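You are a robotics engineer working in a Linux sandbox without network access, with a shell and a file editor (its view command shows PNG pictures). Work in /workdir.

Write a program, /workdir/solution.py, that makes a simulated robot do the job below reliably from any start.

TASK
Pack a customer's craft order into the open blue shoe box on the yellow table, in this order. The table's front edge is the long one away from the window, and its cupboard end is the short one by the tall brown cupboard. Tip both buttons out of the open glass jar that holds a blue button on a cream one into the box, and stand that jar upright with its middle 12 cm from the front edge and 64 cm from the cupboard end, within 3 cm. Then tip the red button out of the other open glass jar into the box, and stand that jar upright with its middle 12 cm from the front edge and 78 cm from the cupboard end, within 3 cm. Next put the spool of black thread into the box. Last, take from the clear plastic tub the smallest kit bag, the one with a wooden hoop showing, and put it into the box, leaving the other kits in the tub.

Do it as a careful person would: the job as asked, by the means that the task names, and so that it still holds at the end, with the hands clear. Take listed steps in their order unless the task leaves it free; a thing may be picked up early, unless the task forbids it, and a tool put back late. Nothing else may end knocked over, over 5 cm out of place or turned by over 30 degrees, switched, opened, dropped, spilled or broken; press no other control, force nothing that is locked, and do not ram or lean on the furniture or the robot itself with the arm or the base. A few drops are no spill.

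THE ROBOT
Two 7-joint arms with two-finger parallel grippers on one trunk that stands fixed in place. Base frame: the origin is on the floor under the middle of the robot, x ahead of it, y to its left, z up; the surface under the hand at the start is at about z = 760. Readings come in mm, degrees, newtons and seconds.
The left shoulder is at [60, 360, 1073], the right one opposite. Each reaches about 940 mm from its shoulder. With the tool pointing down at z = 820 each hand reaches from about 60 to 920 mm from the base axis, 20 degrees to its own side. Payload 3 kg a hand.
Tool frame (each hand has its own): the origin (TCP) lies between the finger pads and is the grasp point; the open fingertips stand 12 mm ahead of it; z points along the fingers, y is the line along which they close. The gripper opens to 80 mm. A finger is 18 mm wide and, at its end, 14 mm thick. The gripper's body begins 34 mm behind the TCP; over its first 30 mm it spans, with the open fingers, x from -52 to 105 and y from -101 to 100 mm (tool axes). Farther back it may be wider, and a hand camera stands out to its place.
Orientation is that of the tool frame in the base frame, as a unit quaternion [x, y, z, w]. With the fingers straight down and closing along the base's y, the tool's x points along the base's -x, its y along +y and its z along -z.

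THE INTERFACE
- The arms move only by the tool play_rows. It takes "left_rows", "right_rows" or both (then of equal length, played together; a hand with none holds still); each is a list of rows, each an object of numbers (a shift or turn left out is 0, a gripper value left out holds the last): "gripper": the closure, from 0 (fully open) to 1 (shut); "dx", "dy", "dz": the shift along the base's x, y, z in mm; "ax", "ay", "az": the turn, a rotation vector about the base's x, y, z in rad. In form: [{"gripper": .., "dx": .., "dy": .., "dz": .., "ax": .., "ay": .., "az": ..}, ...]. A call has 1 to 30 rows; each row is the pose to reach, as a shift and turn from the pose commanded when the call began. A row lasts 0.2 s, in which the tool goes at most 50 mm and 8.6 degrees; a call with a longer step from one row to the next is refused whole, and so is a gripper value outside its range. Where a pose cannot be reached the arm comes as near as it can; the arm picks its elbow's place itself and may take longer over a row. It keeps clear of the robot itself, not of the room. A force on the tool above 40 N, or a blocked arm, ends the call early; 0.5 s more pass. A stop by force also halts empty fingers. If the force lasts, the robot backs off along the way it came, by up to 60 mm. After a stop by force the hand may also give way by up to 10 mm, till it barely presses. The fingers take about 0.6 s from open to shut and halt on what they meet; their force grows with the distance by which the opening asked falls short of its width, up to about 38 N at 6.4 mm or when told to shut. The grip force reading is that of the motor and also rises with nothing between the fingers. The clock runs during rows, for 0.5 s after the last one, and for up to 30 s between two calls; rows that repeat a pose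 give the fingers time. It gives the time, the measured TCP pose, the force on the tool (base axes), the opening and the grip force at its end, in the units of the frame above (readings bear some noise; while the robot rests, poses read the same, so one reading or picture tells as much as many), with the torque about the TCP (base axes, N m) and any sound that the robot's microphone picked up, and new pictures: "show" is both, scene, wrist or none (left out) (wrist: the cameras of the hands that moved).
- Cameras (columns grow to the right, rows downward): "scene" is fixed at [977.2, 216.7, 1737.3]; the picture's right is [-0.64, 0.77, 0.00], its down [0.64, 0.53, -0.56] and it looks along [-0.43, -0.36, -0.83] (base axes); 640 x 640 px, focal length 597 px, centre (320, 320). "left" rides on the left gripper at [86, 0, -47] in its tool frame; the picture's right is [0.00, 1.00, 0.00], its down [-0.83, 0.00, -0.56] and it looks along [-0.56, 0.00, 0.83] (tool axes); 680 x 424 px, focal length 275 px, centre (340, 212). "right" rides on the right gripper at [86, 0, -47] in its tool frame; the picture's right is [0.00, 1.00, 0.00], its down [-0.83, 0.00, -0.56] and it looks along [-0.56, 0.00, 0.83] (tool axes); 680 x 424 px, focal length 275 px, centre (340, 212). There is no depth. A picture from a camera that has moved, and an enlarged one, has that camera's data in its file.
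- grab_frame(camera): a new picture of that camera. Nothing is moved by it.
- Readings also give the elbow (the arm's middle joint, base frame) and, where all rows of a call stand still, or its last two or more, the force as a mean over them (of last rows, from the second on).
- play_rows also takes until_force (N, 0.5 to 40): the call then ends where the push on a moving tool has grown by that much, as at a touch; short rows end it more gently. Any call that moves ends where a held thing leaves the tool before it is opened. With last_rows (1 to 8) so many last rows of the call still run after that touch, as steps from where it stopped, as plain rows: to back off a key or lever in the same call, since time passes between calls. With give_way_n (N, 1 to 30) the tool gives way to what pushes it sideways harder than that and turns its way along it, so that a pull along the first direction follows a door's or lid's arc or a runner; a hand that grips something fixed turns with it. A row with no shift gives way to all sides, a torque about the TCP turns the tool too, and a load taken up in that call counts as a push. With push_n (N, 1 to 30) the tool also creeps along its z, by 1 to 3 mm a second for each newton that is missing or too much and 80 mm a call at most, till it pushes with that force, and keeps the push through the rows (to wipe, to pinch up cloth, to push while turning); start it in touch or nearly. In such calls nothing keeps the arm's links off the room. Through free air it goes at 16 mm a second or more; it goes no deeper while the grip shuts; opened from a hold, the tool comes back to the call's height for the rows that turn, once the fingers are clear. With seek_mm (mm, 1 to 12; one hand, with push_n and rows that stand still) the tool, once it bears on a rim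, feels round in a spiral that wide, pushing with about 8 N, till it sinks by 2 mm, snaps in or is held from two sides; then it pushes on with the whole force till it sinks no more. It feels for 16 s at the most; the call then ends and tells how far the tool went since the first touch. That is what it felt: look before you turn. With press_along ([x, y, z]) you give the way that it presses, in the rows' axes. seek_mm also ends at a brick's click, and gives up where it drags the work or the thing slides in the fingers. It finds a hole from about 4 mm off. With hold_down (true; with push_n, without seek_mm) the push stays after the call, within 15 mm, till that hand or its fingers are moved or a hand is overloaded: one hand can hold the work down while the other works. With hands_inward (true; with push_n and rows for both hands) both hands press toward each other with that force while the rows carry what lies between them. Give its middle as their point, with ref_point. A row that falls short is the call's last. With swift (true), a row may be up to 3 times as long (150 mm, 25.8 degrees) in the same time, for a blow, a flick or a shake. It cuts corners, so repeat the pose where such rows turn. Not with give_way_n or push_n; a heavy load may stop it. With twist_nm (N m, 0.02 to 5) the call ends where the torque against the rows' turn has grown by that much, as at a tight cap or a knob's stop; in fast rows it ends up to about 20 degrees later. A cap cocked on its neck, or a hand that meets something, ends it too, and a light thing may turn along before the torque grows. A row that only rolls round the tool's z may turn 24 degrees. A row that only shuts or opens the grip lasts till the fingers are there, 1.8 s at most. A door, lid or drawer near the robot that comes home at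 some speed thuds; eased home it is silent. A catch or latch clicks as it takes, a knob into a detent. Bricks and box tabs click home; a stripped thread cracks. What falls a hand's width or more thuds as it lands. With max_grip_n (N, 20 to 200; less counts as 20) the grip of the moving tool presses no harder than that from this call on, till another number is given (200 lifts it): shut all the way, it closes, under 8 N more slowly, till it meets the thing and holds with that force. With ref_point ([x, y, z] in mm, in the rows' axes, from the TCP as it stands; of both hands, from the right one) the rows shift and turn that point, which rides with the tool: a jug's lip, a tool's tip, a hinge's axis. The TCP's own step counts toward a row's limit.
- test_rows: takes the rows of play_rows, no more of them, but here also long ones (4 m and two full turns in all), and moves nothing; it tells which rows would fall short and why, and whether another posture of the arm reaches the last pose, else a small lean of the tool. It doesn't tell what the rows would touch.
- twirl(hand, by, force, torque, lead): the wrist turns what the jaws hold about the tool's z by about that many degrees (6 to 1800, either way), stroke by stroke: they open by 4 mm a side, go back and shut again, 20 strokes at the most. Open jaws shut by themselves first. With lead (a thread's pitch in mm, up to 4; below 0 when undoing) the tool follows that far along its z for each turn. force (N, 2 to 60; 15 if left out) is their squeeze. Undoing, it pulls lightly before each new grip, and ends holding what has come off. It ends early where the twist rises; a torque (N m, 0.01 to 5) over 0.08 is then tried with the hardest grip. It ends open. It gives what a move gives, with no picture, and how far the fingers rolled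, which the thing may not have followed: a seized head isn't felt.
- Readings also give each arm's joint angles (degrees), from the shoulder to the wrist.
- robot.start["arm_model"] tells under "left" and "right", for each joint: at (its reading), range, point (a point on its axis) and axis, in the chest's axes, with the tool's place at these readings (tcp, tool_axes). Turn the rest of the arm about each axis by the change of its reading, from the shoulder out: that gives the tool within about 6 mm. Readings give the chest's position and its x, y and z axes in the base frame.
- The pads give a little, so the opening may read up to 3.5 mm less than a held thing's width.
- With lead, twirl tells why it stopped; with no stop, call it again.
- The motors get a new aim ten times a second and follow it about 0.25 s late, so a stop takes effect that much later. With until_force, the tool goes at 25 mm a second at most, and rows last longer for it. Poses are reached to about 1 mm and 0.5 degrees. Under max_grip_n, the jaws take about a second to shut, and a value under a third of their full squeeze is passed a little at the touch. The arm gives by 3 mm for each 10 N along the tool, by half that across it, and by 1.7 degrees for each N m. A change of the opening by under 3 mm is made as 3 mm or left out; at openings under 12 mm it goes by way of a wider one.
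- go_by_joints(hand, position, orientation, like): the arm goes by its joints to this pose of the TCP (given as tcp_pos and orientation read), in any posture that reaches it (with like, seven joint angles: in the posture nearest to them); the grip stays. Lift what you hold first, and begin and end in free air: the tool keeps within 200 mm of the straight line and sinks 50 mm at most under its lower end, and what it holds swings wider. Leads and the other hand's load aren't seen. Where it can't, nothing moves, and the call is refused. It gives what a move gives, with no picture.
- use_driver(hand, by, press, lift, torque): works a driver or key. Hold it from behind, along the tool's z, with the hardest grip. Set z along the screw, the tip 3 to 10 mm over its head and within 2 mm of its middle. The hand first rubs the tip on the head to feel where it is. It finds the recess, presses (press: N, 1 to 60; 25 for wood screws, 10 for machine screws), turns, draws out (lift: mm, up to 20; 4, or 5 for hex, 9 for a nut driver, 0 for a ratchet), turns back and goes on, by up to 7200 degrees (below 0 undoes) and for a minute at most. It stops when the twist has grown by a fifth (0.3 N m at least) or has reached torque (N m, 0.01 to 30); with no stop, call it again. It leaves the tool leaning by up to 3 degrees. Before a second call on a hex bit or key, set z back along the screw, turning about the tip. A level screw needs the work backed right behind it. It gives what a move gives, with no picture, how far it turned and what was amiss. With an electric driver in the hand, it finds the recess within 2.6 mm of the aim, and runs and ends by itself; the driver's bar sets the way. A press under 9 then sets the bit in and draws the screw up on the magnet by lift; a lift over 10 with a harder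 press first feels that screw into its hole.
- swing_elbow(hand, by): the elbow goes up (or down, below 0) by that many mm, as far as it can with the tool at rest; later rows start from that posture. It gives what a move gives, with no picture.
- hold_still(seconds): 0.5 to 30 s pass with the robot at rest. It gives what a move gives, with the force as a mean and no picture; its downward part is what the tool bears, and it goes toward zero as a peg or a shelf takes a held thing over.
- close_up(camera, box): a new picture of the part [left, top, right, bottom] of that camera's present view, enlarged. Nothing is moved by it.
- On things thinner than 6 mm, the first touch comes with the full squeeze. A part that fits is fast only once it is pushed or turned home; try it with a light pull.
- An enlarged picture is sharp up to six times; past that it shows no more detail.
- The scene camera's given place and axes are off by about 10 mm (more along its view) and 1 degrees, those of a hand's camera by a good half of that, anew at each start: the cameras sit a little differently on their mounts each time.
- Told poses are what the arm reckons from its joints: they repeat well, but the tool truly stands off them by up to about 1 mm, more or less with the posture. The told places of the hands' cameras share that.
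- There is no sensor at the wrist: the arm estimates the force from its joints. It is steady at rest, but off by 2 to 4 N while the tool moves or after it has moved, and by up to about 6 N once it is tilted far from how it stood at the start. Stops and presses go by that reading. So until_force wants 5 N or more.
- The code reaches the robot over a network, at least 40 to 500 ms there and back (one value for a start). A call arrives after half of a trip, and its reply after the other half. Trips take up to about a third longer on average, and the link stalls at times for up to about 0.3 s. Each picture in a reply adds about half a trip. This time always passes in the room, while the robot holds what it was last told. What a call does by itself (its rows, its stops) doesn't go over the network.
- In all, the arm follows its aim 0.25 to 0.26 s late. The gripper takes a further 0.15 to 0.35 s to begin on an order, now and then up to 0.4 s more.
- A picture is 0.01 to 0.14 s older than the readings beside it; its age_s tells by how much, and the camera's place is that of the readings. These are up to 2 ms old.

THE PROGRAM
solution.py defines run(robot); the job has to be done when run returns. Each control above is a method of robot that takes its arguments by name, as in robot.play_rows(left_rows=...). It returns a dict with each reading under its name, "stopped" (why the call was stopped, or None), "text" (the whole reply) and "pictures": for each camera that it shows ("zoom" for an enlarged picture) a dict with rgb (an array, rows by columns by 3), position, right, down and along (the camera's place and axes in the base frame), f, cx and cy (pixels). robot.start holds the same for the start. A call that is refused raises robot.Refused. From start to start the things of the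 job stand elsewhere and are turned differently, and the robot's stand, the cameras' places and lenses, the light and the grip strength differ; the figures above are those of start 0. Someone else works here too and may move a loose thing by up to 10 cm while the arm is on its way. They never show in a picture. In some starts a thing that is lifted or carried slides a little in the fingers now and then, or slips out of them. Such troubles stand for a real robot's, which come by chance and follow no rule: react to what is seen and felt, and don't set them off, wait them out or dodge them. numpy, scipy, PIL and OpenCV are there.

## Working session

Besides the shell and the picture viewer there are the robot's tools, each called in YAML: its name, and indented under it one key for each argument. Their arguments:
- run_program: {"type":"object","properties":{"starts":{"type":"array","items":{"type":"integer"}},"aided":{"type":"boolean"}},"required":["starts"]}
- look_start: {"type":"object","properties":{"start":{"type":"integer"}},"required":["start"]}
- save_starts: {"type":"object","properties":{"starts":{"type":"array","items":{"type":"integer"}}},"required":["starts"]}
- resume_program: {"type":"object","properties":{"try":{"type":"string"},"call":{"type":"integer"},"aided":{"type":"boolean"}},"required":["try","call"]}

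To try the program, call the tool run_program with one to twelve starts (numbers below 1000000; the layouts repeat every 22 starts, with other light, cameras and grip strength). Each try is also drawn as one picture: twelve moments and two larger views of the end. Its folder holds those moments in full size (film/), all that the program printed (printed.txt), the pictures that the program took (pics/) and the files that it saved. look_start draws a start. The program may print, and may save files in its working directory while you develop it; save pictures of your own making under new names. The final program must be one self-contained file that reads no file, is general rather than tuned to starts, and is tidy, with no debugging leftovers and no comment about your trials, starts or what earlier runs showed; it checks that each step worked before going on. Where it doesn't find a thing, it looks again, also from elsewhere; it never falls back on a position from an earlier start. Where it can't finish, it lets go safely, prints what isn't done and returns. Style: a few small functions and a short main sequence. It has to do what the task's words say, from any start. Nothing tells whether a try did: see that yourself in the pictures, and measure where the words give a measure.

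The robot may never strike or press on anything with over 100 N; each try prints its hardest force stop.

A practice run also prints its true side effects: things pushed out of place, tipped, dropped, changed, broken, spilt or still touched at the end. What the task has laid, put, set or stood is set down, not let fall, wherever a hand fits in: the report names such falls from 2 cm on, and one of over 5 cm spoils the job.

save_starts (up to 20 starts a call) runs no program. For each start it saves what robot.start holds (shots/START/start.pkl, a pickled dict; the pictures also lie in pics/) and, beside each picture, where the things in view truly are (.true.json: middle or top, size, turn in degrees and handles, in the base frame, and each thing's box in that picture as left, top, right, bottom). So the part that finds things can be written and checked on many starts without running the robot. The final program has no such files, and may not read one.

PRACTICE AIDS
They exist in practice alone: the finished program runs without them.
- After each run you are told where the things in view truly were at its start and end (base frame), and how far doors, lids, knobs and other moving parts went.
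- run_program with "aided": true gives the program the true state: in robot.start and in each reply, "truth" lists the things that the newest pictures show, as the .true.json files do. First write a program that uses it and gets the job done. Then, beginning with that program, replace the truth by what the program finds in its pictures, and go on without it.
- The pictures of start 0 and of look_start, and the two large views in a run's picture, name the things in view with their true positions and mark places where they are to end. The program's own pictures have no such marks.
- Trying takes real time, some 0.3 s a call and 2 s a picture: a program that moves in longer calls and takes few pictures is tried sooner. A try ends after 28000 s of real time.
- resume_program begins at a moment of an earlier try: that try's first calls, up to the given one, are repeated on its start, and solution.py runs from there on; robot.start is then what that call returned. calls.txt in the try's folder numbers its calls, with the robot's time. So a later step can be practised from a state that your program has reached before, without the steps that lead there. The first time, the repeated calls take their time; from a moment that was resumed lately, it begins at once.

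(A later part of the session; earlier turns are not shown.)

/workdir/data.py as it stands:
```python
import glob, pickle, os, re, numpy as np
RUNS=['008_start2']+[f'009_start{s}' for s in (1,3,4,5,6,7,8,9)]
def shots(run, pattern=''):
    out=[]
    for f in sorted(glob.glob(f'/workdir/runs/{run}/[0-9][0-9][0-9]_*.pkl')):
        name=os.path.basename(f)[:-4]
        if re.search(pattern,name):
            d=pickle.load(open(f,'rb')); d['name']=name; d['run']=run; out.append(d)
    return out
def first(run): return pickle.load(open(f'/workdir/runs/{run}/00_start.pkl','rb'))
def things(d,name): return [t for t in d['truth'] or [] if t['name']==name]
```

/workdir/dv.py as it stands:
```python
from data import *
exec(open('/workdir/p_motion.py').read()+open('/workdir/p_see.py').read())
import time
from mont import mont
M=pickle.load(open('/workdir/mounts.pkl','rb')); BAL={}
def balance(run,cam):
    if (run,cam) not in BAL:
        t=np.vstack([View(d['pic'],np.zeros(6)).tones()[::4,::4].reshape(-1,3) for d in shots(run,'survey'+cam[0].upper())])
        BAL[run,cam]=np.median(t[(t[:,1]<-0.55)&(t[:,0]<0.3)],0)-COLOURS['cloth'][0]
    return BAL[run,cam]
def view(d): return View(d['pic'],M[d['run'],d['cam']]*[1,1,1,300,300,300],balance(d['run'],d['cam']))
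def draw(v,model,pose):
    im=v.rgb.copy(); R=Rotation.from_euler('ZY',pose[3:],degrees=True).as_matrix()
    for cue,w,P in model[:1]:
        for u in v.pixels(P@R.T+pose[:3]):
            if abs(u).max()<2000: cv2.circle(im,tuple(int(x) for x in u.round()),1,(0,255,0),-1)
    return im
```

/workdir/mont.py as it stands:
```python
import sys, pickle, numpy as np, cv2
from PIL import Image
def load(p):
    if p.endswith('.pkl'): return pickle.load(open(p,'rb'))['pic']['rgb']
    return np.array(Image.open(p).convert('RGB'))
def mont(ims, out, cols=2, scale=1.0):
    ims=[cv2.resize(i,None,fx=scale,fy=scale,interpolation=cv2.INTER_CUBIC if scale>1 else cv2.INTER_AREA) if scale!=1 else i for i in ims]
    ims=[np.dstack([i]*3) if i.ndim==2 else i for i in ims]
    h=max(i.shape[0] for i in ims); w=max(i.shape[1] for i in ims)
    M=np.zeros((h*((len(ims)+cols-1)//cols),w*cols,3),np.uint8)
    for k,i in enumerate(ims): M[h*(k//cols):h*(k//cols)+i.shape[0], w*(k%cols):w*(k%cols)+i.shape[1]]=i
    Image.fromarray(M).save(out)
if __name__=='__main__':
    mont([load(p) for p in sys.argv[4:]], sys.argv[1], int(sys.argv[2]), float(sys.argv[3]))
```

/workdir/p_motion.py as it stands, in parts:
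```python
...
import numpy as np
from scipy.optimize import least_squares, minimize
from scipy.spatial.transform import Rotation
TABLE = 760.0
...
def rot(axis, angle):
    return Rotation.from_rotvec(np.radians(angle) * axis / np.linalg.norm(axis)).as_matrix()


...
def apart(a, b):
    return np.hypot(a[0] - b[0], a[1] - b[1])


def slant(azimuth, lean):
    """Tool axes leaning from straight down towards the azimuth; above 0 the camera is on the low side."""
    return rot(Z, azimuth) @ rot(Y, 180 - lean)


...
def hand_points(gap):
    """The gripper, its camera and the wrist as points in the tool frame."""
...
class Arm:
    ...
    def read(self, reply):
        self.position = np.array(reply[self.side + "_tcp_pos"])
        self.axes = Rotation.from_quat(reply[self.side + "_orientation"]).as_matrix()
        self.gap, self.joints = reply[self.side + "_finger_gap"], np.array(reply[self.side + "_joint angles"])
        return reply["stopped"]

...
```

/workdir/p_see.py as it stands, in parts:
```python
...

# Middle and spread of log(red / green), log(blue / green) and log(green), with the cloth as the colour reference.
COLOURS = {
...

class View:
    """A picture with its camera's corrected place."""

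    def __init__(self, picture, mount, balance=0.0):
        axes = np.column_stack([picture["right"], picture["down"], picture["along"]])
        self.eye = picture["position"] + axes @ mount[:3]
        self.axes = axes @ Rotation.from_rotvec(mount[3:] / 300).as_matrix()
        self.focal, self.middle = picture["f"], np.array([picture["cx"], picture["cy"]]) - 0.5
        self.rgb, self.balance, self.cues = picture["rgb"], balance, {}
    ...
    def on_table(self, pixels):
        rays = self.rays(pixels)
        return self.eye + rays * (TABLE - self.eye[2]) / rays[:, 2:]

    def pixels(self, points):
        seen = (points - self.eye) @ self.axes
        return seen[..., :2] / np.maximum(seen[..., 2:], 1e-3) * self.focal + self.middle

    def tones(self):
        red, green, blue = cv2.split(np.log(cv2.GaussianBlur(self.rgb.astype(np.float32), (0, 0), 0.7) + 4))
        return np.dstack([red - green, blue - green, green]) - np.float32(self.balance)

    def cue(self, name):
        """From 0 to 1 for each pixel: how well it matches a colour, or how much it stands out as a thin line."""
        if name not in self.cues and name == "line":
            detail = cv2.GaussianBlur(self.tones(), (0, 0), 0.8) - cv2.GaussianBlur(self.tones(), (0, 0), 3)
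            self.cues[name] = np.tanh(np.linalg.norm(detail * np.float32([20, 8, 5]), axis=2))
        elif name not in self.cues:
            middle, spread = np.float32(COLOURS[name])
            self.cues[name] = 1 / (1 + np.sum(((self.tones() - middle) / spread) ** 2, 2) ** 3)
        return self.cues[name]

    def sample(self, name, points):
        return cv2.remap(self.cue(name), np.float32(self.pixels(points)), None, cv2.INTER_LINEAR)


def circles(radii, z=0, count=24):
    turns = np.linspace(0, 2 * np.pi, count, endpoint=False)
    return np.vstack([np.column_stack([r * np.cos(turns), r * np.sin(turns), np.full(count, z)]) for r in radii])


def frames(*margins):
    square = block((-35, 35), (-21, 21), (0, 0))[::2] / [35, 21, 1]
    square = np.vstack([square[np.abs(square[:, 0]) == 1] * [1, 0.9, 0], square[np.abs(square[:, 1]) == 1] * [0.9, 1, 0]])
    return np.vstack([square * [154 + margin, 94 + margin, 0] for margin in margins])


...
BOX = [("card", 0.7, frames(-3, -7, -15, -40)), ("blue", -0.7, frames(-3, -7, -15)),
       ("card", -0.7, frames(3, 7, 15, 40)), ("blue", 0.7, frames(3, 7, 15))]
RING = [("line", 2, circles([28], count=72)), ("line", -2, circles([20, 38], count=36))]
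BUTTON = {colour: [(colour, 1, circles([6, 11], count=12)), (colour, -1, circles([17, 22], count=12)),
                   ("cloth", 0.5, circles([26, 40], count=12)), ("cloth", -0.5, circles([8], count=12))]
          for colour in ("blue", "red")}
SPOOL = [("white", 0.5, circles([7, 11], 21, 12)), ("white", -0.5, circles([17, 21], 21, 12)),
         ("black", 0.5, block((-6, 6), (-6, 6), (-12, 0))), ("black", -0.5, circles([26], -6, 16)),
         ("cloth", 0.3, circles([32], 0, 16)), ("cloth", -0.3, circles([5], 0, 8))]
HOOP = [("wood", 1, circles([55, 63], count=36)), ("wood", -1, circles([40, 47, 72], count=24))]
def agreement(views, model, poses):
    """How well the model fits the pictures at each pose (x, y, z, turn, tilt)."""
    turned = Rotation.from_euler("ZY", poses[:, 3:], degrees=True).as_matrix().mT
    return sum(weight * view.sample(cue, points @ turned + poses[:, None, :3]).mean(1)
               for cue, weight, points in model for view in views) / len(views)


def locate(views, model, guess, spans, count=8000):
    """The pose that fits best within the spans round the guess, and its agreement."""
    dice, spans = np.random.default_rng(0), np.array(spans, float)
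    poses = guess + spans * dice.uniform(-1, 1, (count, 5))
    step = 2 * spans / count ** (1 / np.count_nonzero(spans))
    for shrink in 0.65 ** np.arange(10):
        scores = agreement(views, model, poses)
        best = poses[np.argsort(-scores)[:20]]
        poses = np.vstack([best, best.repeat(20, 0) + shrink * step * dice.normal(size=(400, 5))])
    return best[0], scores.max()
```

View /workdir/v/a.png

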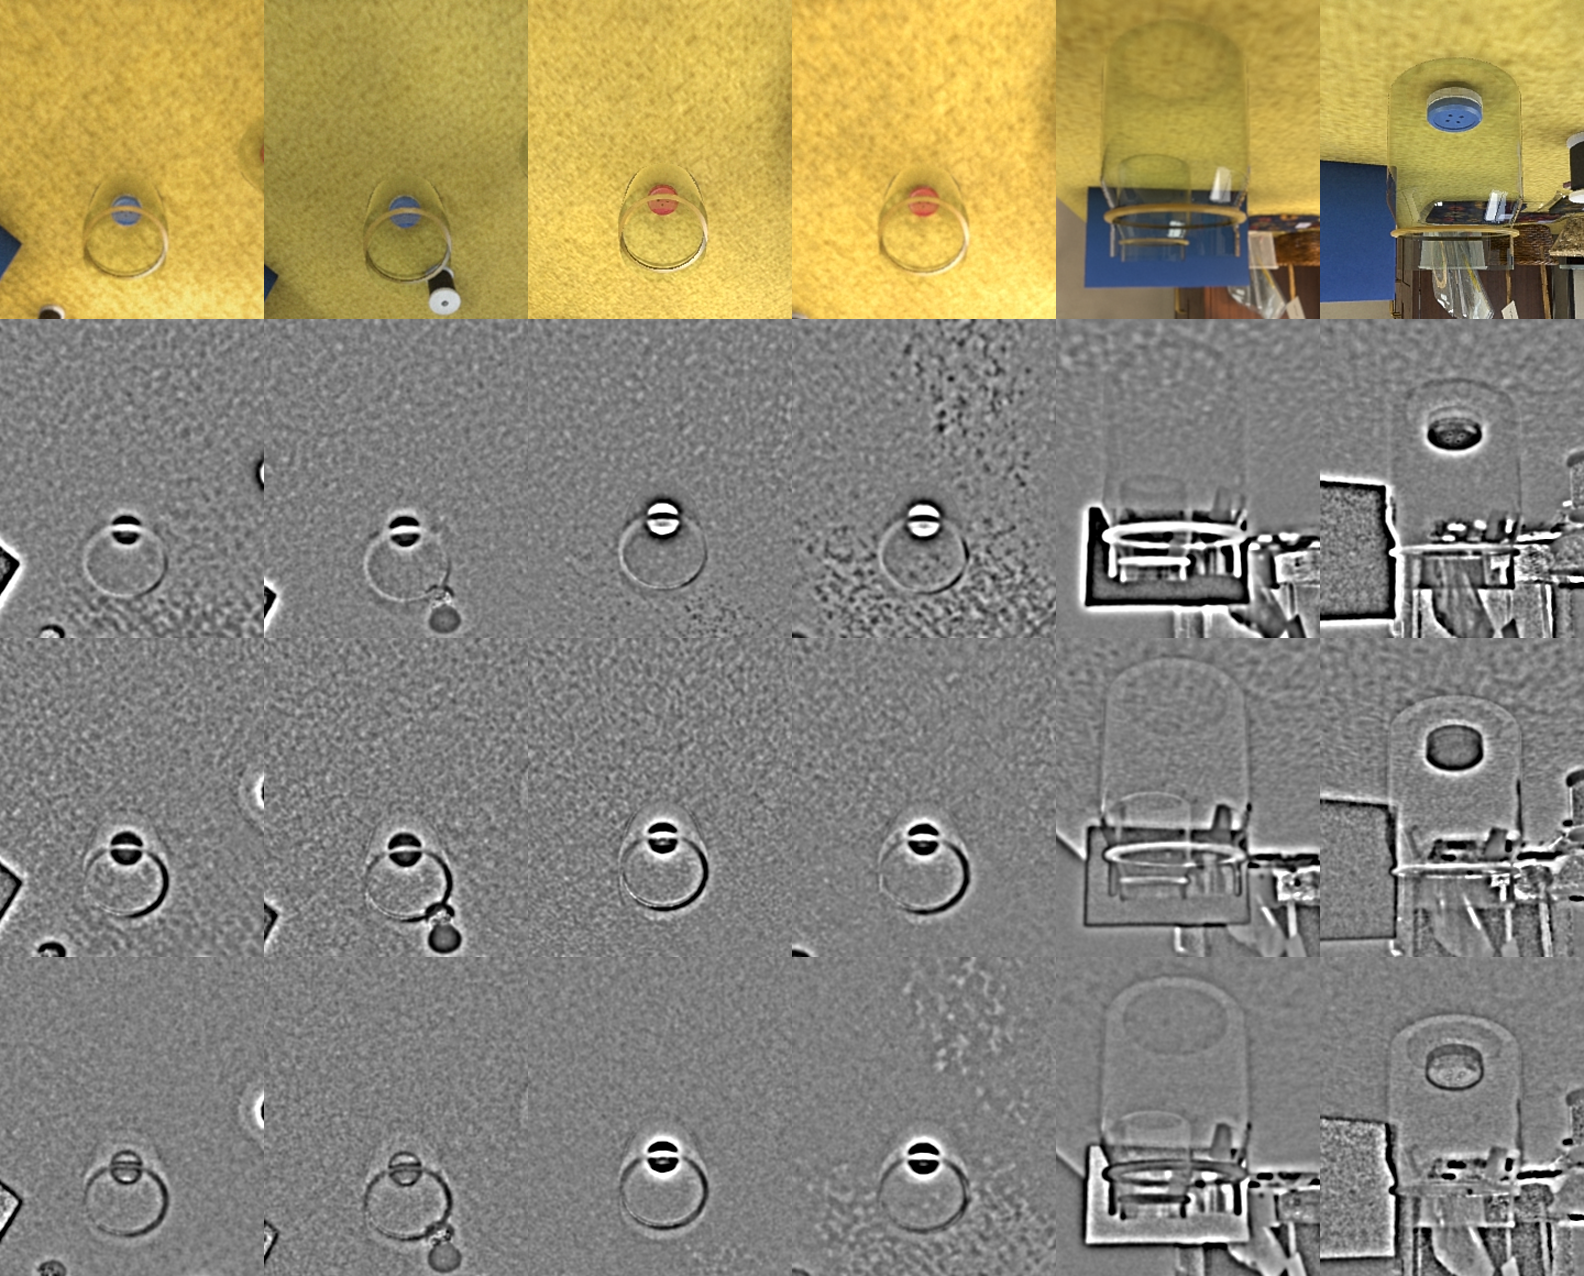

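```bash
cd /workdir; python3 - <<'E'
s=open('p_see.py').read()
a=s.index('# Middle and spread'); b=s.index('class View')
s=s[:a]+'''# Limits of yellowness, warmth and lightness (see View.tones), once the cloth has been balanced to CLOTH.
CLOTH = (0.59, 0.92, 0.0)
COLOURS = {"cloth": ((0.33, 9), (0.3, 9), (-9, 9)), "card": ((-0.14, 0.3), (0.33, 9), (-9, 9)),
           "blue": ((-9, 9), (-9, -0.15), (-1.7, 9)), "red": ((-9, -0.25), (0.45, 9), (-1.1, 9)),
           "white": ((-0.2, 0.25), (-0.25, 0.35), (-0.15, 9)), "black": ((-9, 9), (-0.3, 9), (-9, -0.95)),
           "wood": ((-0.06, 0.33), (0.33, 9), (-0.9, 9))}


'''+s[b:]
a=s.index('    def tones'); b=s.index('    def sample')
s=s[:a]+'''    def tones(self):
        red, green, blue = cv2.split(np.log(cv2.GaussianBlur(self.rgb.astype(np.float32), (0, 0), 0.7) + 4))
        return np.dstack([2.2 * green - 1.2 * red - blue, red - blue, green]) - np.float32(self.balance)

    def cue(self, name):
        """For each pixel, how well it matches a colour, or how much more golden it is than its surroundings."""
        if name not in self.cues and name == "gold":
            gold = self.tones() @ np.float32([-1.8, 0.8, 0])
            self.cues[name] = np.tanh(12 * (gold - cv2.GaussianBlur(gold, (0, 0), 4)))
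        elif name not in self.cues:
            tones, (low, high) = self.tones(), np.float32(COLOURS[name]).T
            self.cues[name] = np.clip(0.5 + np.minimum(tones - low, high - tones) / 0.2, 0, 1).prod(2)
        return self.cues[name]

'''+s[b:]
s=s.replace('''RING = [("line", 2, circles([28], count=72)), ("line", -2, circles([20, 38], count=36))]''','''RING = [("gold", 1, circles([28.5], count=72)), ("gold", -1, circles([23, 34], count=48))]''')
open('p_see.py','w').write(s)
d=open('dv.py').read().replace("(t[:,1]<-0.55)&(t[:,0]<0.3)],0)-COLOURS['cloth'][0]","(t[:,0]>0.3)&(t[:,1]>0.5)],0)-CLOTH")
open('dv.py','w').write(d)
E
cat > t5.py <<'E'
from dv import *
def T(d,name,pick=None,truth=None):
    c=[np.array(t['centre']) for t in truth or d['truth'] if t['name']==name]
    return min(c,key=lambda p:apart(p,pick)) if pick is not None else c[0]
def show(pose,sc,ref): return '%4.1f %4.1f (%.2f)'%(pose[0]-ref[0],pose[1]-ref[1],sc)
for run in RUNS:
    st=first(run); tr=st['truth']; b=[t for t in tr if t['name']=='shoe box'][0]
    J=sorted([np.array(t['centre']) for t in tr if t['name']=='tall jam jar'],key=lambda c:c[1]); sp=T(None,'thread spool',truth=tr)
    L=[view(d) for d in shots(run,'surveyL')]; R=[view(d) for d in shots(run,'surveyR')]
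    t=time.time(); p,sc=locate(R,BOX,[600,0,876,90,0],[200,450,0,90,0],12000); line=f"{run} box {show(p,sc,b['centre'])} {(p[3]-b['yaw']+90)%180-90:.1f} t{time.time()-t:.1f}"
    for k,c in enumerate(('blue','red')):
        p,sc=locate(L,BUTTON[c],[650,150,770,0,0],[250,400,0,0,0]); line+=f' | {c} {show(p,sc,J[k])}'
        d=shots(run,f'jar{k}_top')[0]; v=view(d)
        q,sc=locate([v],RING,[*p[:2],830,0,0],[25,25,0,0,0],1000); line+=f' ring {show(q,sc,J[k])}'
    p,sc=locate(L,SPOOL,[700,100,781,0,0],[250,400,0,0,0]); line+=f' | spool {show(p,sc,sp)}'
    print(line)
E
python3 t5.py
```

```text
008_start2 box  3.5  2.9 (0.68) -0.0 t0.8 | blue  1.8  0.8 (1.16) ring  1.4 -0.8 (1.11) | red -1.1 -0.4 (1.30) ring  2.1 -0.9 (0.94) | spool -0.9  0.8 (1.12)
009_start1 box  0.5  2.9 (0.59) -0.2 t0.8 | blue  1.4  0.2 (1.21) ring  1.2 -0.4 (1.03) | red -1.0 -0.3 (1.17) ring  2.3 -0.7 (0.93) | spool -1.7  1.4 (1.11)
009_start3 box  2.4  1.0 (0.72) 0.1 t0.9 | blue  0.9  1.3 (0.90) ring  1.4 -1.1 (1.00) | red -1.7  0.2 (1.11) ring  0.5 -0.9 (0.73) | spool -1.7  1.3 (1.10)
009_start4 box  0.2  1.0 (0.55) -0.4 t0.8 | blue  1.6  1.0 (1.20) ring  1.5 -0.8 (1.08) | red -1.2 -1.1 (1.24) ring  2.7 -0.9 (0.84) | spool -1.4  1.3 (1.02)
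009_start5 box  2.0 -1.0 (0.62) 0.6 t0.9 | blue  0.4 -0.5 (1.05) ring  1.6 -1.8 (1.08) | red -1.5 -1.6 (1.23) ring  2.5 -1.9 (0.89) | spool  0.1  1.2 (1.18)
009_start6 box -0.2  0.7 (0.58) 0.8 t0.8 | blue -0.3  0.6 (1.00) ring  0.7 -1.3 (1.07) | red -2.3 -1.2 (1.19) ring  2.0 -1.6 (0.94) | spool -1.2  2.0 (1.12)
009_start7 box -0.4  2.4 (0.51) -0.0 t0.8 | blue  0.0 -0.3 (1.29) ring  0.8 -1.3 (1.10) | red -1.1 -2.0 (1.02) ring  2.3 -1.7 (0.84) | spool -0.3 -0.2 (1.04)
009_start8 box  1.5  2.1 (0.68) -0.1 t0.8 | blue  0.7  0.2 (1.00) ring  0.6 -0.8 (1.07) | red -3.4 -1.5 (1.25) ring  1.7 -1.6 (0.92) | spool -1.4 -0.8 (1.09)
009_start9 box  1.8  1.6 (0.66) -0.3 t0.9 | blue  0.9  0.3 (1.19) ring  1.1 -1.5 (1.11) | red -1.2  0.1 (1.29) ring  1.9 -1.8 (0.86) | spool -0.5 -1.6 (1.12)
```

```bash
cd /workdir; sed -i 's/\[154 + margin, 94 + margin, 0\]/[152 + margin, 92 + margin, 0]/' p_see.py; cat > t6.py <<'E'
from dv import *
D=[]
for run in RUNS:
    for d in shots(run,'jar[01]_top|surveyL'):
        for t in things(d,'tall jam jar'):
            if abs(t['centre'][2]-804)<2: D.append((view(d),np.array(t['centre'])))
print(len(D))
for z in (828,830,832,834,836):
    print(z,[round(float(np.mean([agreement([v],[("gold",1,circles([r],count=72)),("gold",-1,circles([r-5.5,r+5.5],count=48))],np.array([[*c[:2],z,0,0]]))[0] for v,c in D])),2) for r in (27,28,28.5,29,29.5,30,31)])
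# hoop
ims=[]
for run in RUNS[1:]:
    st=first(run); k=np.array([t for t in st['truth'] if t['name']=='dream catcher kit'][0]['centre'])
    F=[view(d) for d in shots(run,'006_kit_front')]; R=[view(d) for d in shots(run,'surveyR[01]')]
    line=run
    for V in (F,R,F+R):
        t=time.time(); p,sc=locate(V,HOOP,[k[0]+30,k[1]-20,834,0,98],[120,120,10,25,15],12000); line+=f' | {(p[:3]-k).round(1)} {p[3:].round(1)} {sc:.2f}'
    print(line)
    ims.append(cv2.resize(draw(F[0],HOOP,p)[110:300,220:460],None,fx=2,fy=2))
mont(ims,'v/a.png',4)
E
python3 t6.py
```

```text
76
828 [0.17, 0.46, 0.56, 0.62, 0.63, 0.6, 0.44]
830 [0.44, 0.79, 0.87, 0.91, 0.9, 0.83, 0.51]
832 [0.59, 0.93, 1.0, 1.0, 0.95, 0.84, 0.41]
834 [0.58, 0.8, 0.83, 0.8, 0.7, 0.56, 0.17]
836 [0.45, 0.48, 0.44, 0.37, 0.29, 0.2, 0.01]
009_start1 | [  0.3  11.6 -25.5] [  2.2 103.4] 0.70 | [ -4.8  12.4 -22.4] [-1.2 94.6] 0.72 | [ -6.9  13.2 -19.2] [-1.3 93.2] 0.73
009_start3 | [  0.3  13.5 -26. ] [  3.7 102.3] 0.73 | [ -2.4  11.5 -27.5] [-1.8 94.9] 0.71 | [ -8.4  13.9 -18.8] [-1.8 92.7] 0.72
009_start4 | [ -2.8   9.7 -25.8] [ 1.7 97.6] 0.72 | [ -6.7  11.5 -21.9] [-1.2 93.6] 0.63 | [ -6.5  12.1 -21.5] [-2.7 92.5] 0.67
009_start5 | [-16.9  11.8 -13.5] [-0.5 86.4] 0.74 | [-11.2  13.7 -15.7] [-1.4 92.3] 0.69 | [ -4.1  10.  -22.2] [-4.2 93.7] 0.69
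009_start6 | [ -3.    8.9 -25.9] [  2.5 100.2] 0.72 | [ -5.9  10.5 -23. ] [-3.3 93.3] 0.73 | [ -4.8   9.4 -24.2] [-2.2 94.3] 0.73
009_start7 | [-10.4  12.5 -18.1] [-1.4 90.6] 0.78 | [ -4.7  12.2 -23.9] [-0.6 95.8] 0.74 | [ -3.4  11.6 -26. ] [ 0.  96.9] 0.74
009_start8 | [ -3.7  10.9 -25.9] [  1.9 100. ] 0.74 | [ -3.6  11.9 -27.3] [-3.  94.8] 0.64 | [-10.2  12.6 -18.6] [ 1.  92.5] 0.68
009_start9 | [ -7.8  13.1 -19.5] [-3.2 92.3] 0.76 | [ -1.7  11.8 -26.4] [-3.5 92.6] 0.53 | [-10.4  13.5 -18.2] [-0.8 91.5] 0.61
```

View /workdir/v/a.png

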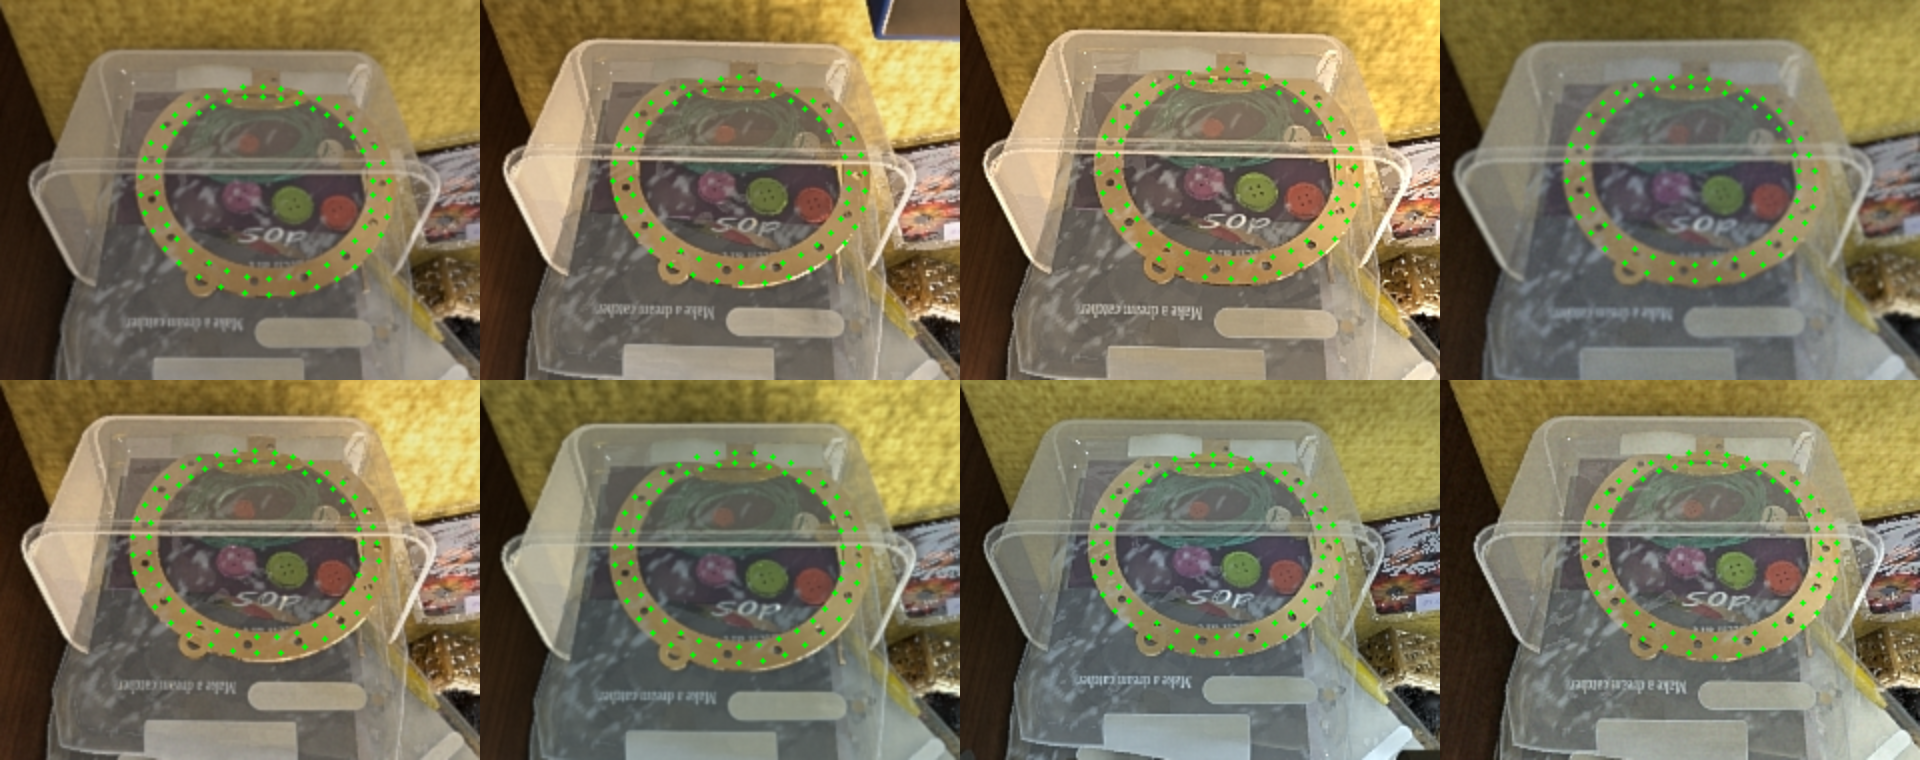

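```bash
cd /workdir; python3 - <<'E'
s=open('p_see.py').read()
a=s.index('    dice, spans ='); 
s=s[:a]+'''    low, high = np.subtract(guess, spans), np.add(guess, spans)
    poses = np.random.default_rng(0).uniform(low, high, (count, 5))
    best = differential_evolution(
        lambda poses: -agreement(views, model, poses.T), list(zip(low, high)), maxiter=60, tol=0.003, seed=0,
        init=poses[np.argsort(-agreement(views, model, poses))[:60]], recombination=0.9, mutation=(0.2, 0.9),
        polish=False, vectorized=True, updating="deferred")
    return best.x, -best.fun
'''
s=s.replace('[28.5]','[28.7]')
open('p_see.py','w').write(s)
s=open('p_motion.py').read().replace('import least_squares, minimize','import differential_evolution, least_squares'); open('p_motion.py','w').write(s)
E
sed -i 's/830,0,0/832,0,0/' t5.py; python3 t5.py; cat > t6.py <<'E'
from dv import *
HOOP=[("wood", 1, circles([54.5, 59,64], count=48)), ("wood", -1, circles([42,49.5, 69], count=48))]
ims=[]; prof=[]
for run in ['009_start%d'%s for s in (1,4,6,7,8,9)]:
    st=first(run); k=np.array([t for t in st['truth'] if t['name']=='dream catcher kit'][0]['centre'])
    F=[view(d) for d in shots(run,'kit_front2')]; P=[view(d) for d in shots(run,'kit_pre')]; R=[view(d) for d in shots(run,'surveyR[01]')]
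    line=run
    for V in (F,F+P,F+R+P):
        t=time.time(); p,sc=locate(V,HOOP,[k[0]+30,k[1]-20,834,0,98],[120,120,10,25,15],12000)
        A=Rotation.from_euler('ZY',p[3:],degrees=True).as_matrix(); top=p[:3]-113*A[:,0]
        line+=f' | {(p[:3]-k).round(1)} {p[3:].round(1)} top {top[0]-k[0]:.1f} {sc:.2f}'
    print(line,round(time.time()-t,1))
    prof.append([agreement(F,[("wood",1,circles([r],count=90))],p[None])[0] for r in range(46,74,2)])
    ims.append(cv2.resize(draw(P[0],HOOP,p)[20:280,200:440],None,fx=1.3,fy=1.3))
print(dict(zip(range(46,74,2),np.mean(prof,0).round(2).tolist())))
mont(ims,'v/a.png',6)
E
python3 t6.py
```

```text
008_start2 box  1.7  0.5 (0.69) -0.3 t1.1 | blue  2.0  0.9 (1.16) ring  1.0 -0.1 (1.13) | red -1.1 -0.5 (1.30) ring  0.6  0.3 (0.94) | spool -0.9  0.8 (1.12)
009_start1 box  0.0  0.9 (0.59) 0.2 t1.0 | blue  1.5  0.2 (1.21) ring  0.6  0.3 (1.01) | red -1.1 -0.4 (1.17) ring  0.4  0.7 (0.93) | spool -1.7  1.4 (1.11)
009_start3 box  0.1 -0.8 (0.74) 0.3 t0.9 | blue  0.9  0.6 (0.90) ring  0.8 -0.2 (1.02) | red -1.7  0.3 (1.11) ring -0.5 -0.2 (0.73) | spool -1.7  1.2 (1.10)
009_start4 box  0.2 -0.6 (0.58) -0.3 t1.0 | blue  1.6  1.1 (1.20) ring  0.5  0.1 (1.08) | red -1.2 -1.0 (1.24) ring  0.8  0.4 (0.78) | spool -1.1  1.5 (1.02)
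009_start5 box  0.5 -2.6 (0.64) 0.2 t1.1 | blue  0.5 -0.5 (1.05) ring  1.1 -1.0 (1.08) | red -1.5 -1.6 (1.23) ring  0.7 -0.7 (0.95) | spool  0.2  1.2 (1.18)
009_start6 box -0.5  0.5 (0.60) 0.2 t1.0 | blue -0.5  0.4 (1.00) ring  0.0 -0.3 (1.06) | red -2.4 -1.2 (1.19) ring  0.4 -0.2 (0.93) | spool -1.2  2.0 (1.12)
009_start7 box -0.0  0.4 (0.53) 0.2 t1.0 | blue -0.0 -0.3 (1.29) ring  0.3 -0.4 (1.12) | red -1.2 -2.0 (1.02) ring  0.0 -0.3 (0.85) | spool -0.2 -0.1 (1.04)
009_start8 box  0.6  0.1 (0.69) -0.3 t0.9 | blue  0.7  0.3 (1.00) ring -0.3  0.1 (1.07) | red -3.4 -1.6 (1.25) ring -0.6  0.3 (0.91) | spool -1.4 -0.7 (1.08)
009_start9 box -0.3 -0.3 (0.68) -0.2 t1.0 | blue  0.9  0.3 (1.19) ring  0.3 -0.7 (1.14) | red -1.2  0.1 (1.29) ring -0.3 -0.4 (0.82) | spool -0.5 -1.6 (1.12)
009_start1 | [ -7.5  13.2 -20.5] [ 0.3 94.4] top 1.1 0.69 | [ -4.9  12.6 -21.8] [-1.6 93.2] top 1.4 0.50 | [ -6.5  13.3 -21.8] [-1.1 95.4] top 4.1 0.57 0.9
009_start4 | [ -5.4  11.7 -22.8] [-0.8 95.7] top 5.7 0.70 | [ -5.5  11.6 -22.5] [-1.5 93.2] top 0.8 0.51 | [ -5.4  11.6 -23.6] [-1.9 93.3] top 1.1 0.54 0.8
009_start6 | [ -6.6  11.1 -21.9] [-0.9 92.8] top -1.0 0.66 | [ -5.7  11.1 -22.6] [-2.1 93.4] top 1.1 0.44 | [ -5.8  11.  -23.1] [-1.8 93.8] top 1.6 0.53 1.0
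009_start7 | [ -9.6  13.5 -21.2] [-3.5 92.2] top -5.3 0.71 | [ -5.4  11.9 -22.8] [-1.9 94.1] top 2.7 0.49 | [ -6.9  12.8 -22.5] [-0.7 96.2] top 5.4 0.57 1.0
009_start8 | [ -9.4  12.4 -20.7] [-0.6 94.6] top -0.3 0.70 | [ -5.7  11.9 -23.6] [-1.4 97.2] top 8.5 0.51 | [ -7.2  12.6 -22.4] [-0.9 95.9] top 4.4 0.55 0.9
009_start9 | [ -6.5  12.3 -22.3] [-0.6 95.7] top 4.7 0.71 | [ -7.   12.5 -22. ] [-0.4 95.8] top 4.5 0.54 | [ -4.9  12.3 -23.2] [-1.4 93.1] top 1.2 0.49 0.9
{46: 0.12999999523162842, 48: 0.15000000596046448, 50: 0.20000000298023224, 52: 0.6200000047683716, 54: 0.8299999833106995, 56: 0.8999999761581421, 58: 0.9100000262260437, 60: 0.8999999761581421, 62: 0.8799999952316284, 64: 0.8299999833106995, 66: 0.6200000047683716, 68: 0.38999998569488525, 70: 0.2800000011920929, 72: 0.23999999463558197}
```

View /workdir/v/a.png

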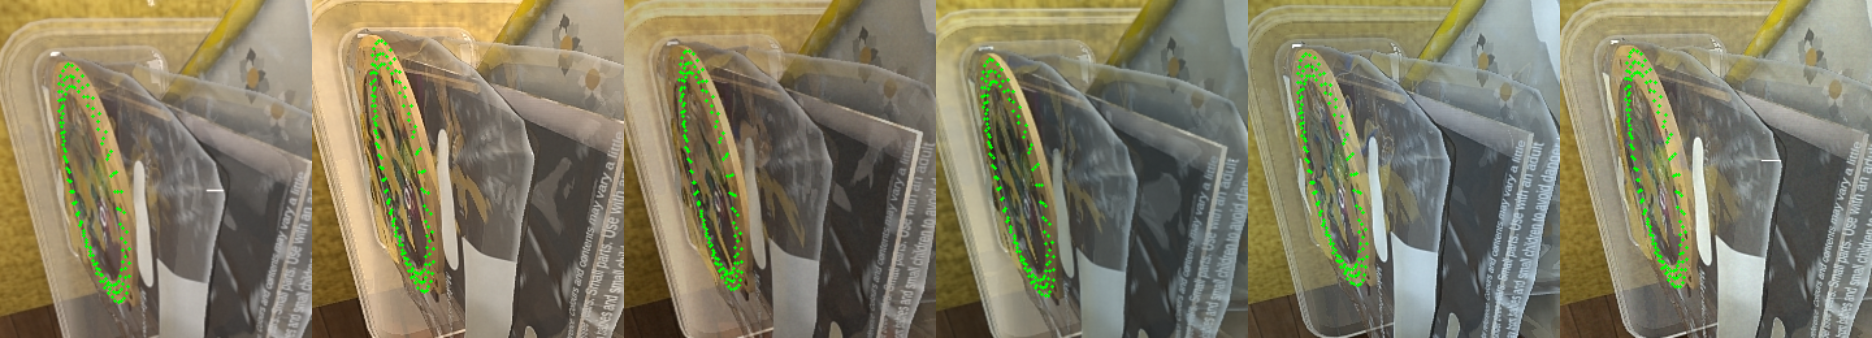

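```bash
cd /workdir; cat > t7.py <<'E'
from dv import *
rng=np.random.default_rng(1)
for pat in ('jar0_lift','jar1_lift','jar0_over','jar0_side','jar1_side','spool_over','kit_lift','kit_over','parkL'):
    line=f'{pat:10s}'
    for run in RUNS[1:]:
        for d in shots(run,pat)[:1]:
            b=[t for t in first(run)['truth'] if t['name']=='shoe box'][0]; c=np.array(b['centre']); yaw=b['yaw']%180
            p,sc=locate([view(d)],BOX,[c[0]+rng.uniform(-60,60),c[1]+rng.uniform(-60,60),876,yaw+5,0],[120,120,0,30,0],4000)
            line+=' |%4.0f%4.0f%3.0f %.2f'%(*(p[:2]-c[:2]),p[3]-yaw,sc)
    print(line)
E
python3 t7.py
```

```text
jar0_lift  |  -1   3  0 0.57 |  -2   4  1 0.47 |  -0   2 -1 0.62 |  -2  -2 -1 0.64 |  -1   0 -0 0.59 |  -1   2 -0 0.63 |  -4   2  1 0.51 |   2   2 -1 0.43
jar1_lift  |  -0   1 -0 0.63 |  -2   6 -1 0.49 |   0   7  0 0.63 |  -1  -5 -0 0.68 |  -1   3  0 0.48 |   0   1  0 0.64 |   0   2 -0 0.61 |  -0   5 -1 0.49
jar0_over  | -17  37  9 0.17 |   3  43 -2 0.15 |  -3  16  0 0.21 |  65-173 33 0.21 |  21  30 -4 0.16 |  29-148 27 0.21 |  -1  14  4 0.18 |  77  14  6 0.16
jar0_side  | -11 -82 26 0.18 |  -2   4  1 0.19 |  -2   1 -0 0.22 |  32-169 26 0.30 |   8  15 21 0.16 |  -5   1  1 0.21 |  61-176 31 0.30 |  -0  -0 -2 0.22
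jar1_side  |  16-132 23 0.20 |  -2   4  1 0.18 |  -2   0 -0 0.22 |   7 -81 18 0.21 | -29-125 10 0.19 |  39-165 19 0.21 |  -1   0  1 0.22 |   3  -1 -2 0.22
spool_over |   2  15  0 0.50 |   2   2 -0 0.51 |   1   1  0 0.48 |   1   2 -0 0.49 |   1   6 -0 0.53
kit_lift   | -48 -43 27 0.13 |-118-161  2 0.09 | -41-100  2 0.08 |-112-104 -5 0.04 |   2   1  0 0.15 | -67-119-21 0.07
kit_over   |   1 -18  0 0.48 |   1  -0 -0 0.60 |   0   1 -0 0.69 |   1  -2  0 0.63 |   1   2  0 0.58 |   1  -2 -1 0.60
parkL      |   7   2 -0 0.42 |  -1  -0 -0 0.69 |  -1  -0  1 0.58 |  -1  -1  0 0.56 |   1   0  1 0.55 |   0  -1 -0 0.85
```

```bash
cd /workdir; cat > t8.py <<'E'
from dv import *
ims=[]
for run,pat in (('009_start1','spool_over'),('009_start1','kit_over'),('009_start9','spool_over')):
    d=shots(run,pat)[0]; v=view(d)
    b=[t for t in first(run)['truth'] if t['name']=='shoe box'][0]; c=np.array(b['centre']); yaw=b['yaw']%180
    g=lambda n:(v.cue(n)*255).astype(np.uint8)
    ims+=[draw(v,BOX,np.array([*c[:2],876,yaw,0])),np.dstack([g('card'),g('cloth'),g('blue')])]
mont(ims[::2]+ims[1::2],'v/a.png',3,0.8)
E
python3 t8.py
```

```text
(no output)
```

View /workdir/v/a.png

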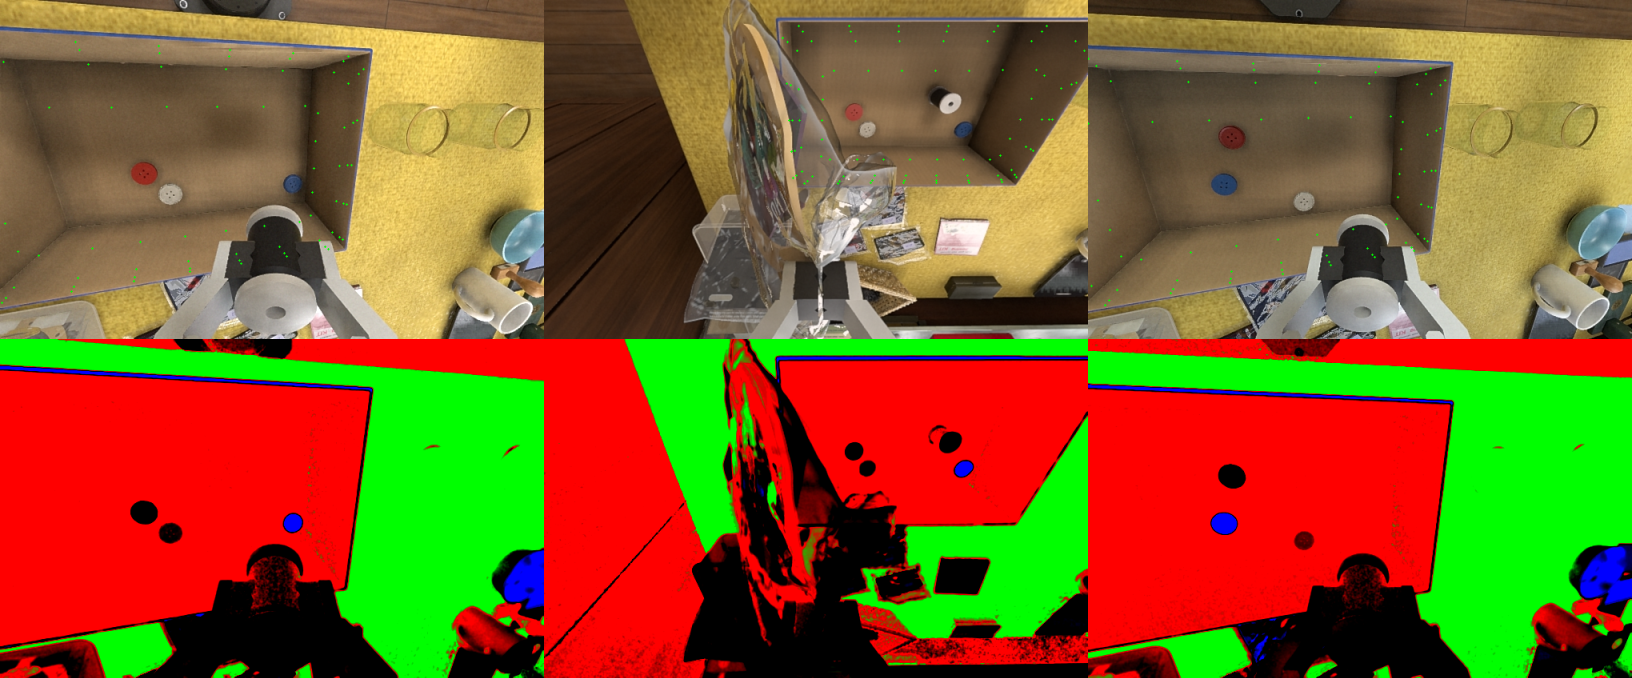

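```bash
cd /workdir; sed -i 's/None, cv2.INTER_LINEAR)/None, cv2.INTER_LINEAR,\n                         borderMode=cv2.BORDER_REPLICATE)/' p_see.py; python3 t7.py | grep -E 'spool_over|kit_over|parkL|jar1_lift'; cat > t9.py <<'E'
from dv import *
def calib(pics,rect):
    sift=cv2.SIFT_create(3000,contrastThreshold=0.01); F=[]
    grid=np.stack(np.meshgrid(np.arange(350,1000.),np.arange(-550,550.),[TABLE]),-1)[:,:,0]
    for p in pics:
        v=View(p,np.zeros(6)); g=cv2.cvtColor(p['rgb'],cv2.COLOR_RGB2GRAY); m=np.uint8(v.cue('cloth')>0.5)
        if rect:
            uv=np.float32(v.pixels(grid)); k,d=sift.detectAndCompute(cv2.remap(g,uv,None,cv2.INTER_CUBIC),cv2.remap(m,uv,None,cv2.INTER_NEAREST))
            F.append((v.pixels(np.array([[x.pt[0]+350-.25,x.pt[1]-550-.25,TABLE] for x in k])),d))
        else:
            k,d=sift.detectAndCompute(g,m); F.append((np.array([x.pt for x in k])-.25,d))
    pairs=[]
    for i,j in itertools.combinations(range(len(pics)),2):
        m=np.array([(a.queryIdx,a.trainIdx) for a,b in cv2.BFMatcher().knnMatch(F[i][1],F[j][1],k=2) if a.distance<0.8*b.distance],int).reshape(-1,2)
        pairs.append((i,j,F[i][0][m[:,0]],F[j][0][m[:,1]]))
    def res(x):
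        V=[View(p,x) for p in pics]
        return np.concatenate([x/20]+[(V[i].on_table(a)-V[j].on_table(b))[:,:2].ravel() for i,j,a,b in pairs])
    x=np.zeros(6)
    for sc in (5,1.5,.5): x=least_squares(res,x,loss='cauchy',f_scale=sc).x
    return x,int((np.abs(res(x))<1).sum()/2),len(res(x))//2
for run in RUNS:
    st=first(run)
    for cam,pat in (('left','surveyL|01[45]_jar0_top'),('right','surveyR|006_kit_front')):
        P=[st['pictures'][cam]]+[d['pic'] for d in shots(run,pat)]; ref=M[run,cam]*[1,1,1,300,300,300]; line=run+' '+cam[0]
        for rect in (0,1):
            t=time.time(); x,n,N=calib(P,rect); line+=f' | {np.round(x-ref,1)} {n}/{N} {time.time()-t:.1f}s'
        print(line)
E
python3 t9.py; cat > t10.py <<'E'
from dv import *
H=hand_points(45)
for z in (793,788):
  best=[]
  for lean in (-10,-13,-16,-20):
    for tilt in (10,14,18):
      for along in (45,50,55):
        for off in range(0,24,2):
            G=rot(X,tilt)@slant(0,lean); P=H@G.T+[off,along,z]; low=P[P[:,2]<880]
            best.append((round(min(92-abs(low[:,0]).max(),152-abs(low[:,1]).max()),1),lean,tilt,along,off,round(P[:,2].min()-764)))
  print(z,sorted(best)[::-1][:4],[b for b in best if b[1:5]==(-16,14,50,8)])
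st=first(RUNS[1])
for s in ('left','right'): print(np.round(st['arm_model'][s]['range']).tolist())
for r in RUNS[1:]: st=first(r); print(st['left_tcp_pos'],st['right_tcp_pos'],end=' | ')
E
python3 t10.py
```

```text
jar1_lift  |  -0   3 -0 0.63 |  -2   6 -1 0.48 |   0   7  0 0.67 |  -1  -4 -0 0.68 |  -1   4  0 0.48 |   0   1  0 0.68 |   0   2  0 0.60 |  -0   5 -1 0.50
spool_over |   1  -2  0 0.52 |   2   2 -0 0.52 |   0   1  0 0.57 |   1  -1  0 0.50 |   1   2 -0 0.50
kit_over   |   1   2 -0 0.48 |   1  -0 -0 0.65 |   0   1 -0 0.67 |   1  -2  0 0.64 |   1   2 -0 0.59 |   1  -2 -1 0.62
parkL      |  -0   2 -0 0.47 |  -2  -1 -0 0.76 |   3   1  2 0.69 |  -1  -1  0 0.48 |  -1  -0  0 0.75 |   0  -1  0 0.91
008_start2 l | [ 0.  -0.1 -0.1 -0.1 -0.   0. ] 1198/1393 0.7s | [ 0.  -0.1 -0.2 -0.1 -0.  -0. ] 2228/2494 1.2s
008_start2 r | [ 0.   0.1  0.1  0.1 -0.   0. ] 2093/2400 0.7s | [-0.   0.1  0.   0.   0.  -0. ] 3674/4168 1.4s
009_start1 l | [-0.1 -0.  -0.1 -0.   0.   0. ] 1306/1467 0.7s | [-0.   0.1 -0.1  0.1  0.   0.1] 1586/1719 1.1s
009_start1 r | [-0.  -0.   0.1 -0.   0.  -0. ] 1615/1860 0.7s | [ 0.   0.1  0.1  0.1  0.  -0. ] 1309/1561 1.1s
009_start3 l | [-0.   0.   0.   0.   0.  -0.1] 1688/2009 0.8s | [ 0.   0.  -0.1  0.  -0.   0.1] 2561/2981 1.2s
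009_start3 r | [ 0.2  0.   0.1  0.  -0.1 -0. ] 1719/2055 0.7s | [ 0.2  0.1 -0.   0.1  0.  -0.1] 1953/2292 1.2s
009_start4 l | [-0.1 -0.2 -0.1 -0.2  0.   0. ] 1076/1362 0.7s | [ 0.1 -0.2 -0.2 -0.2 -0.   0.1] 1674/2046 1.2s
009_start4 r | [ 0.1 -0.  -0.1 -0.  -0.1 -0. ] 2094/2373 0.7s | [-0.2 -0.1 -0.2 -0.   0.1  0. ] 1214/1470 1.2s
009_start5 l | [ 0.  -0.1 -0.  -0.1 -0.   0. ] 1907/2091 0.8s | [ 0.1 -0.1 -0.3 -0.1 -0.2  0.1] 3033/3272 1.2s
009_start5 r | [-0.2 -0.3 -0.3 -0.3  0.1  0. ] 402/719 0.6s | [-0.3 -0.2 -0.  -0.2  0.1  0.1] 962/1498 1.2s
009_start6 l | [ 0.  -0.1 -0.1 -0.1 -0.   0.1] 2595/2795 0.7s | [ 0.2 -0.2 -0.1 -0.3 -0.2  0.4] 2561/2805 1.2s
009_start6 r | [-0.1  0.   0.2  0.1  0.1  0. ] 2314/2727 0.8s | [ 0.1 -0.   0.1 -0.  -0.   0. ] 2875/3225 1.2s
009_start7 l | [ 0.   0.1  0.1  0.1  0.  -0.1] 1570/1827 0.7s | [ 0.   0.1  0.2  0.1 -0.  -0.3] 2326/2666 1.2s
009_start7 r | [-0.   0.  -0.   0.   0.   0.1] 3149/3485 0.8s | [-0.  -0.  -0.  -0.   0.  -0.1] 4068/4413 1.3s
009_start8 l | [ 0.1 -0.1 -0.1 -0.1 -0.1 -0. ] 371/564 0.7s | [ 0.2 -0.3 -0.2 -0.2 -0.1 -0.1] 647/861 1.3s
009_start8 r | [-0.  -0.1 -0.  -0.1  0.   0. ] 523/720 0.6s | [-0.3 -0.1 -0.2 -0.1  0.1  0. ] 592/842 1.2s
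009_start9 l | [-0.   0.   0.1  0.   0.  -0. ] 1257/1403 0.7s | [ 0.1  0.   0.3  0.  -0.1 -0.1] 2224/2425 1.1s
009_start9 r | [ 0.   0.1  0.   0.1 -0.   0. ] 522/737 0.6s | [ 0.1  0.1  0.1  0.  -0.1  0.1] 1051/1298 1.2s
793 [(np.float64(8.4), -10, 18, 55, 16, 5), (np.float64(8.4), -10, 18, 50, 16, 5), (np.float64(8.4), -10, 18, 45, 16, 5), (np.float64(8.4), -10, 14, 50, 16, 7)] [(np.float64(4.7), -16, 14, 50, 8, 7)]
788 [(np.float64(8.4), -10, 14, 50, 16, 2), (np.float64(8.4), -10, 14, 45, 16, 2), (np.float64(8.4), -10, 10, 45, 16, 4), (np.float64(8.1), -13, 10, 45, 12, 4)] [(np.float64(4.7), -16, 14, 50, 8, 2)]
[[-164.0, 164.0], [-99.0, 99.0], [-164.0, 164.0], [6.0, 174.0], [-164.0, 164.0], [-33.0, 179.0], [-209.0, 119.0]]
[[-164.0, 164.0], [-99.0, 99.0], [-164.0, 164.0], [6.0, 174.0], [-164.0, 164.0], [-33.0, 179.0], [-209.0, 119.0]]
[451.2, 261.9, 1238.2] [504.9, -97.6, 1199.3] | [470.4, 254.4, 1201.8] [463.6, -140.9, 1232.2] | [530.4, 403.5, 1195.8] [572.2, -79.8, 1226.9] | [559.5, 252.8, 1199.0] [648.4, -259.1, 1218.1] | [572.3, 252.9, 1168.6] [600.7, -239.6, 1255.6] | [399.0, 344.2, 1256.9] [334.3, -31.2, 1175.7] | [488.5, 297.9, 1259.8] [505.1, -93.6, 1193.8] | [578.1, 356.5, 1224.2] [557.9, -114.2, 1211.4] | 
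```

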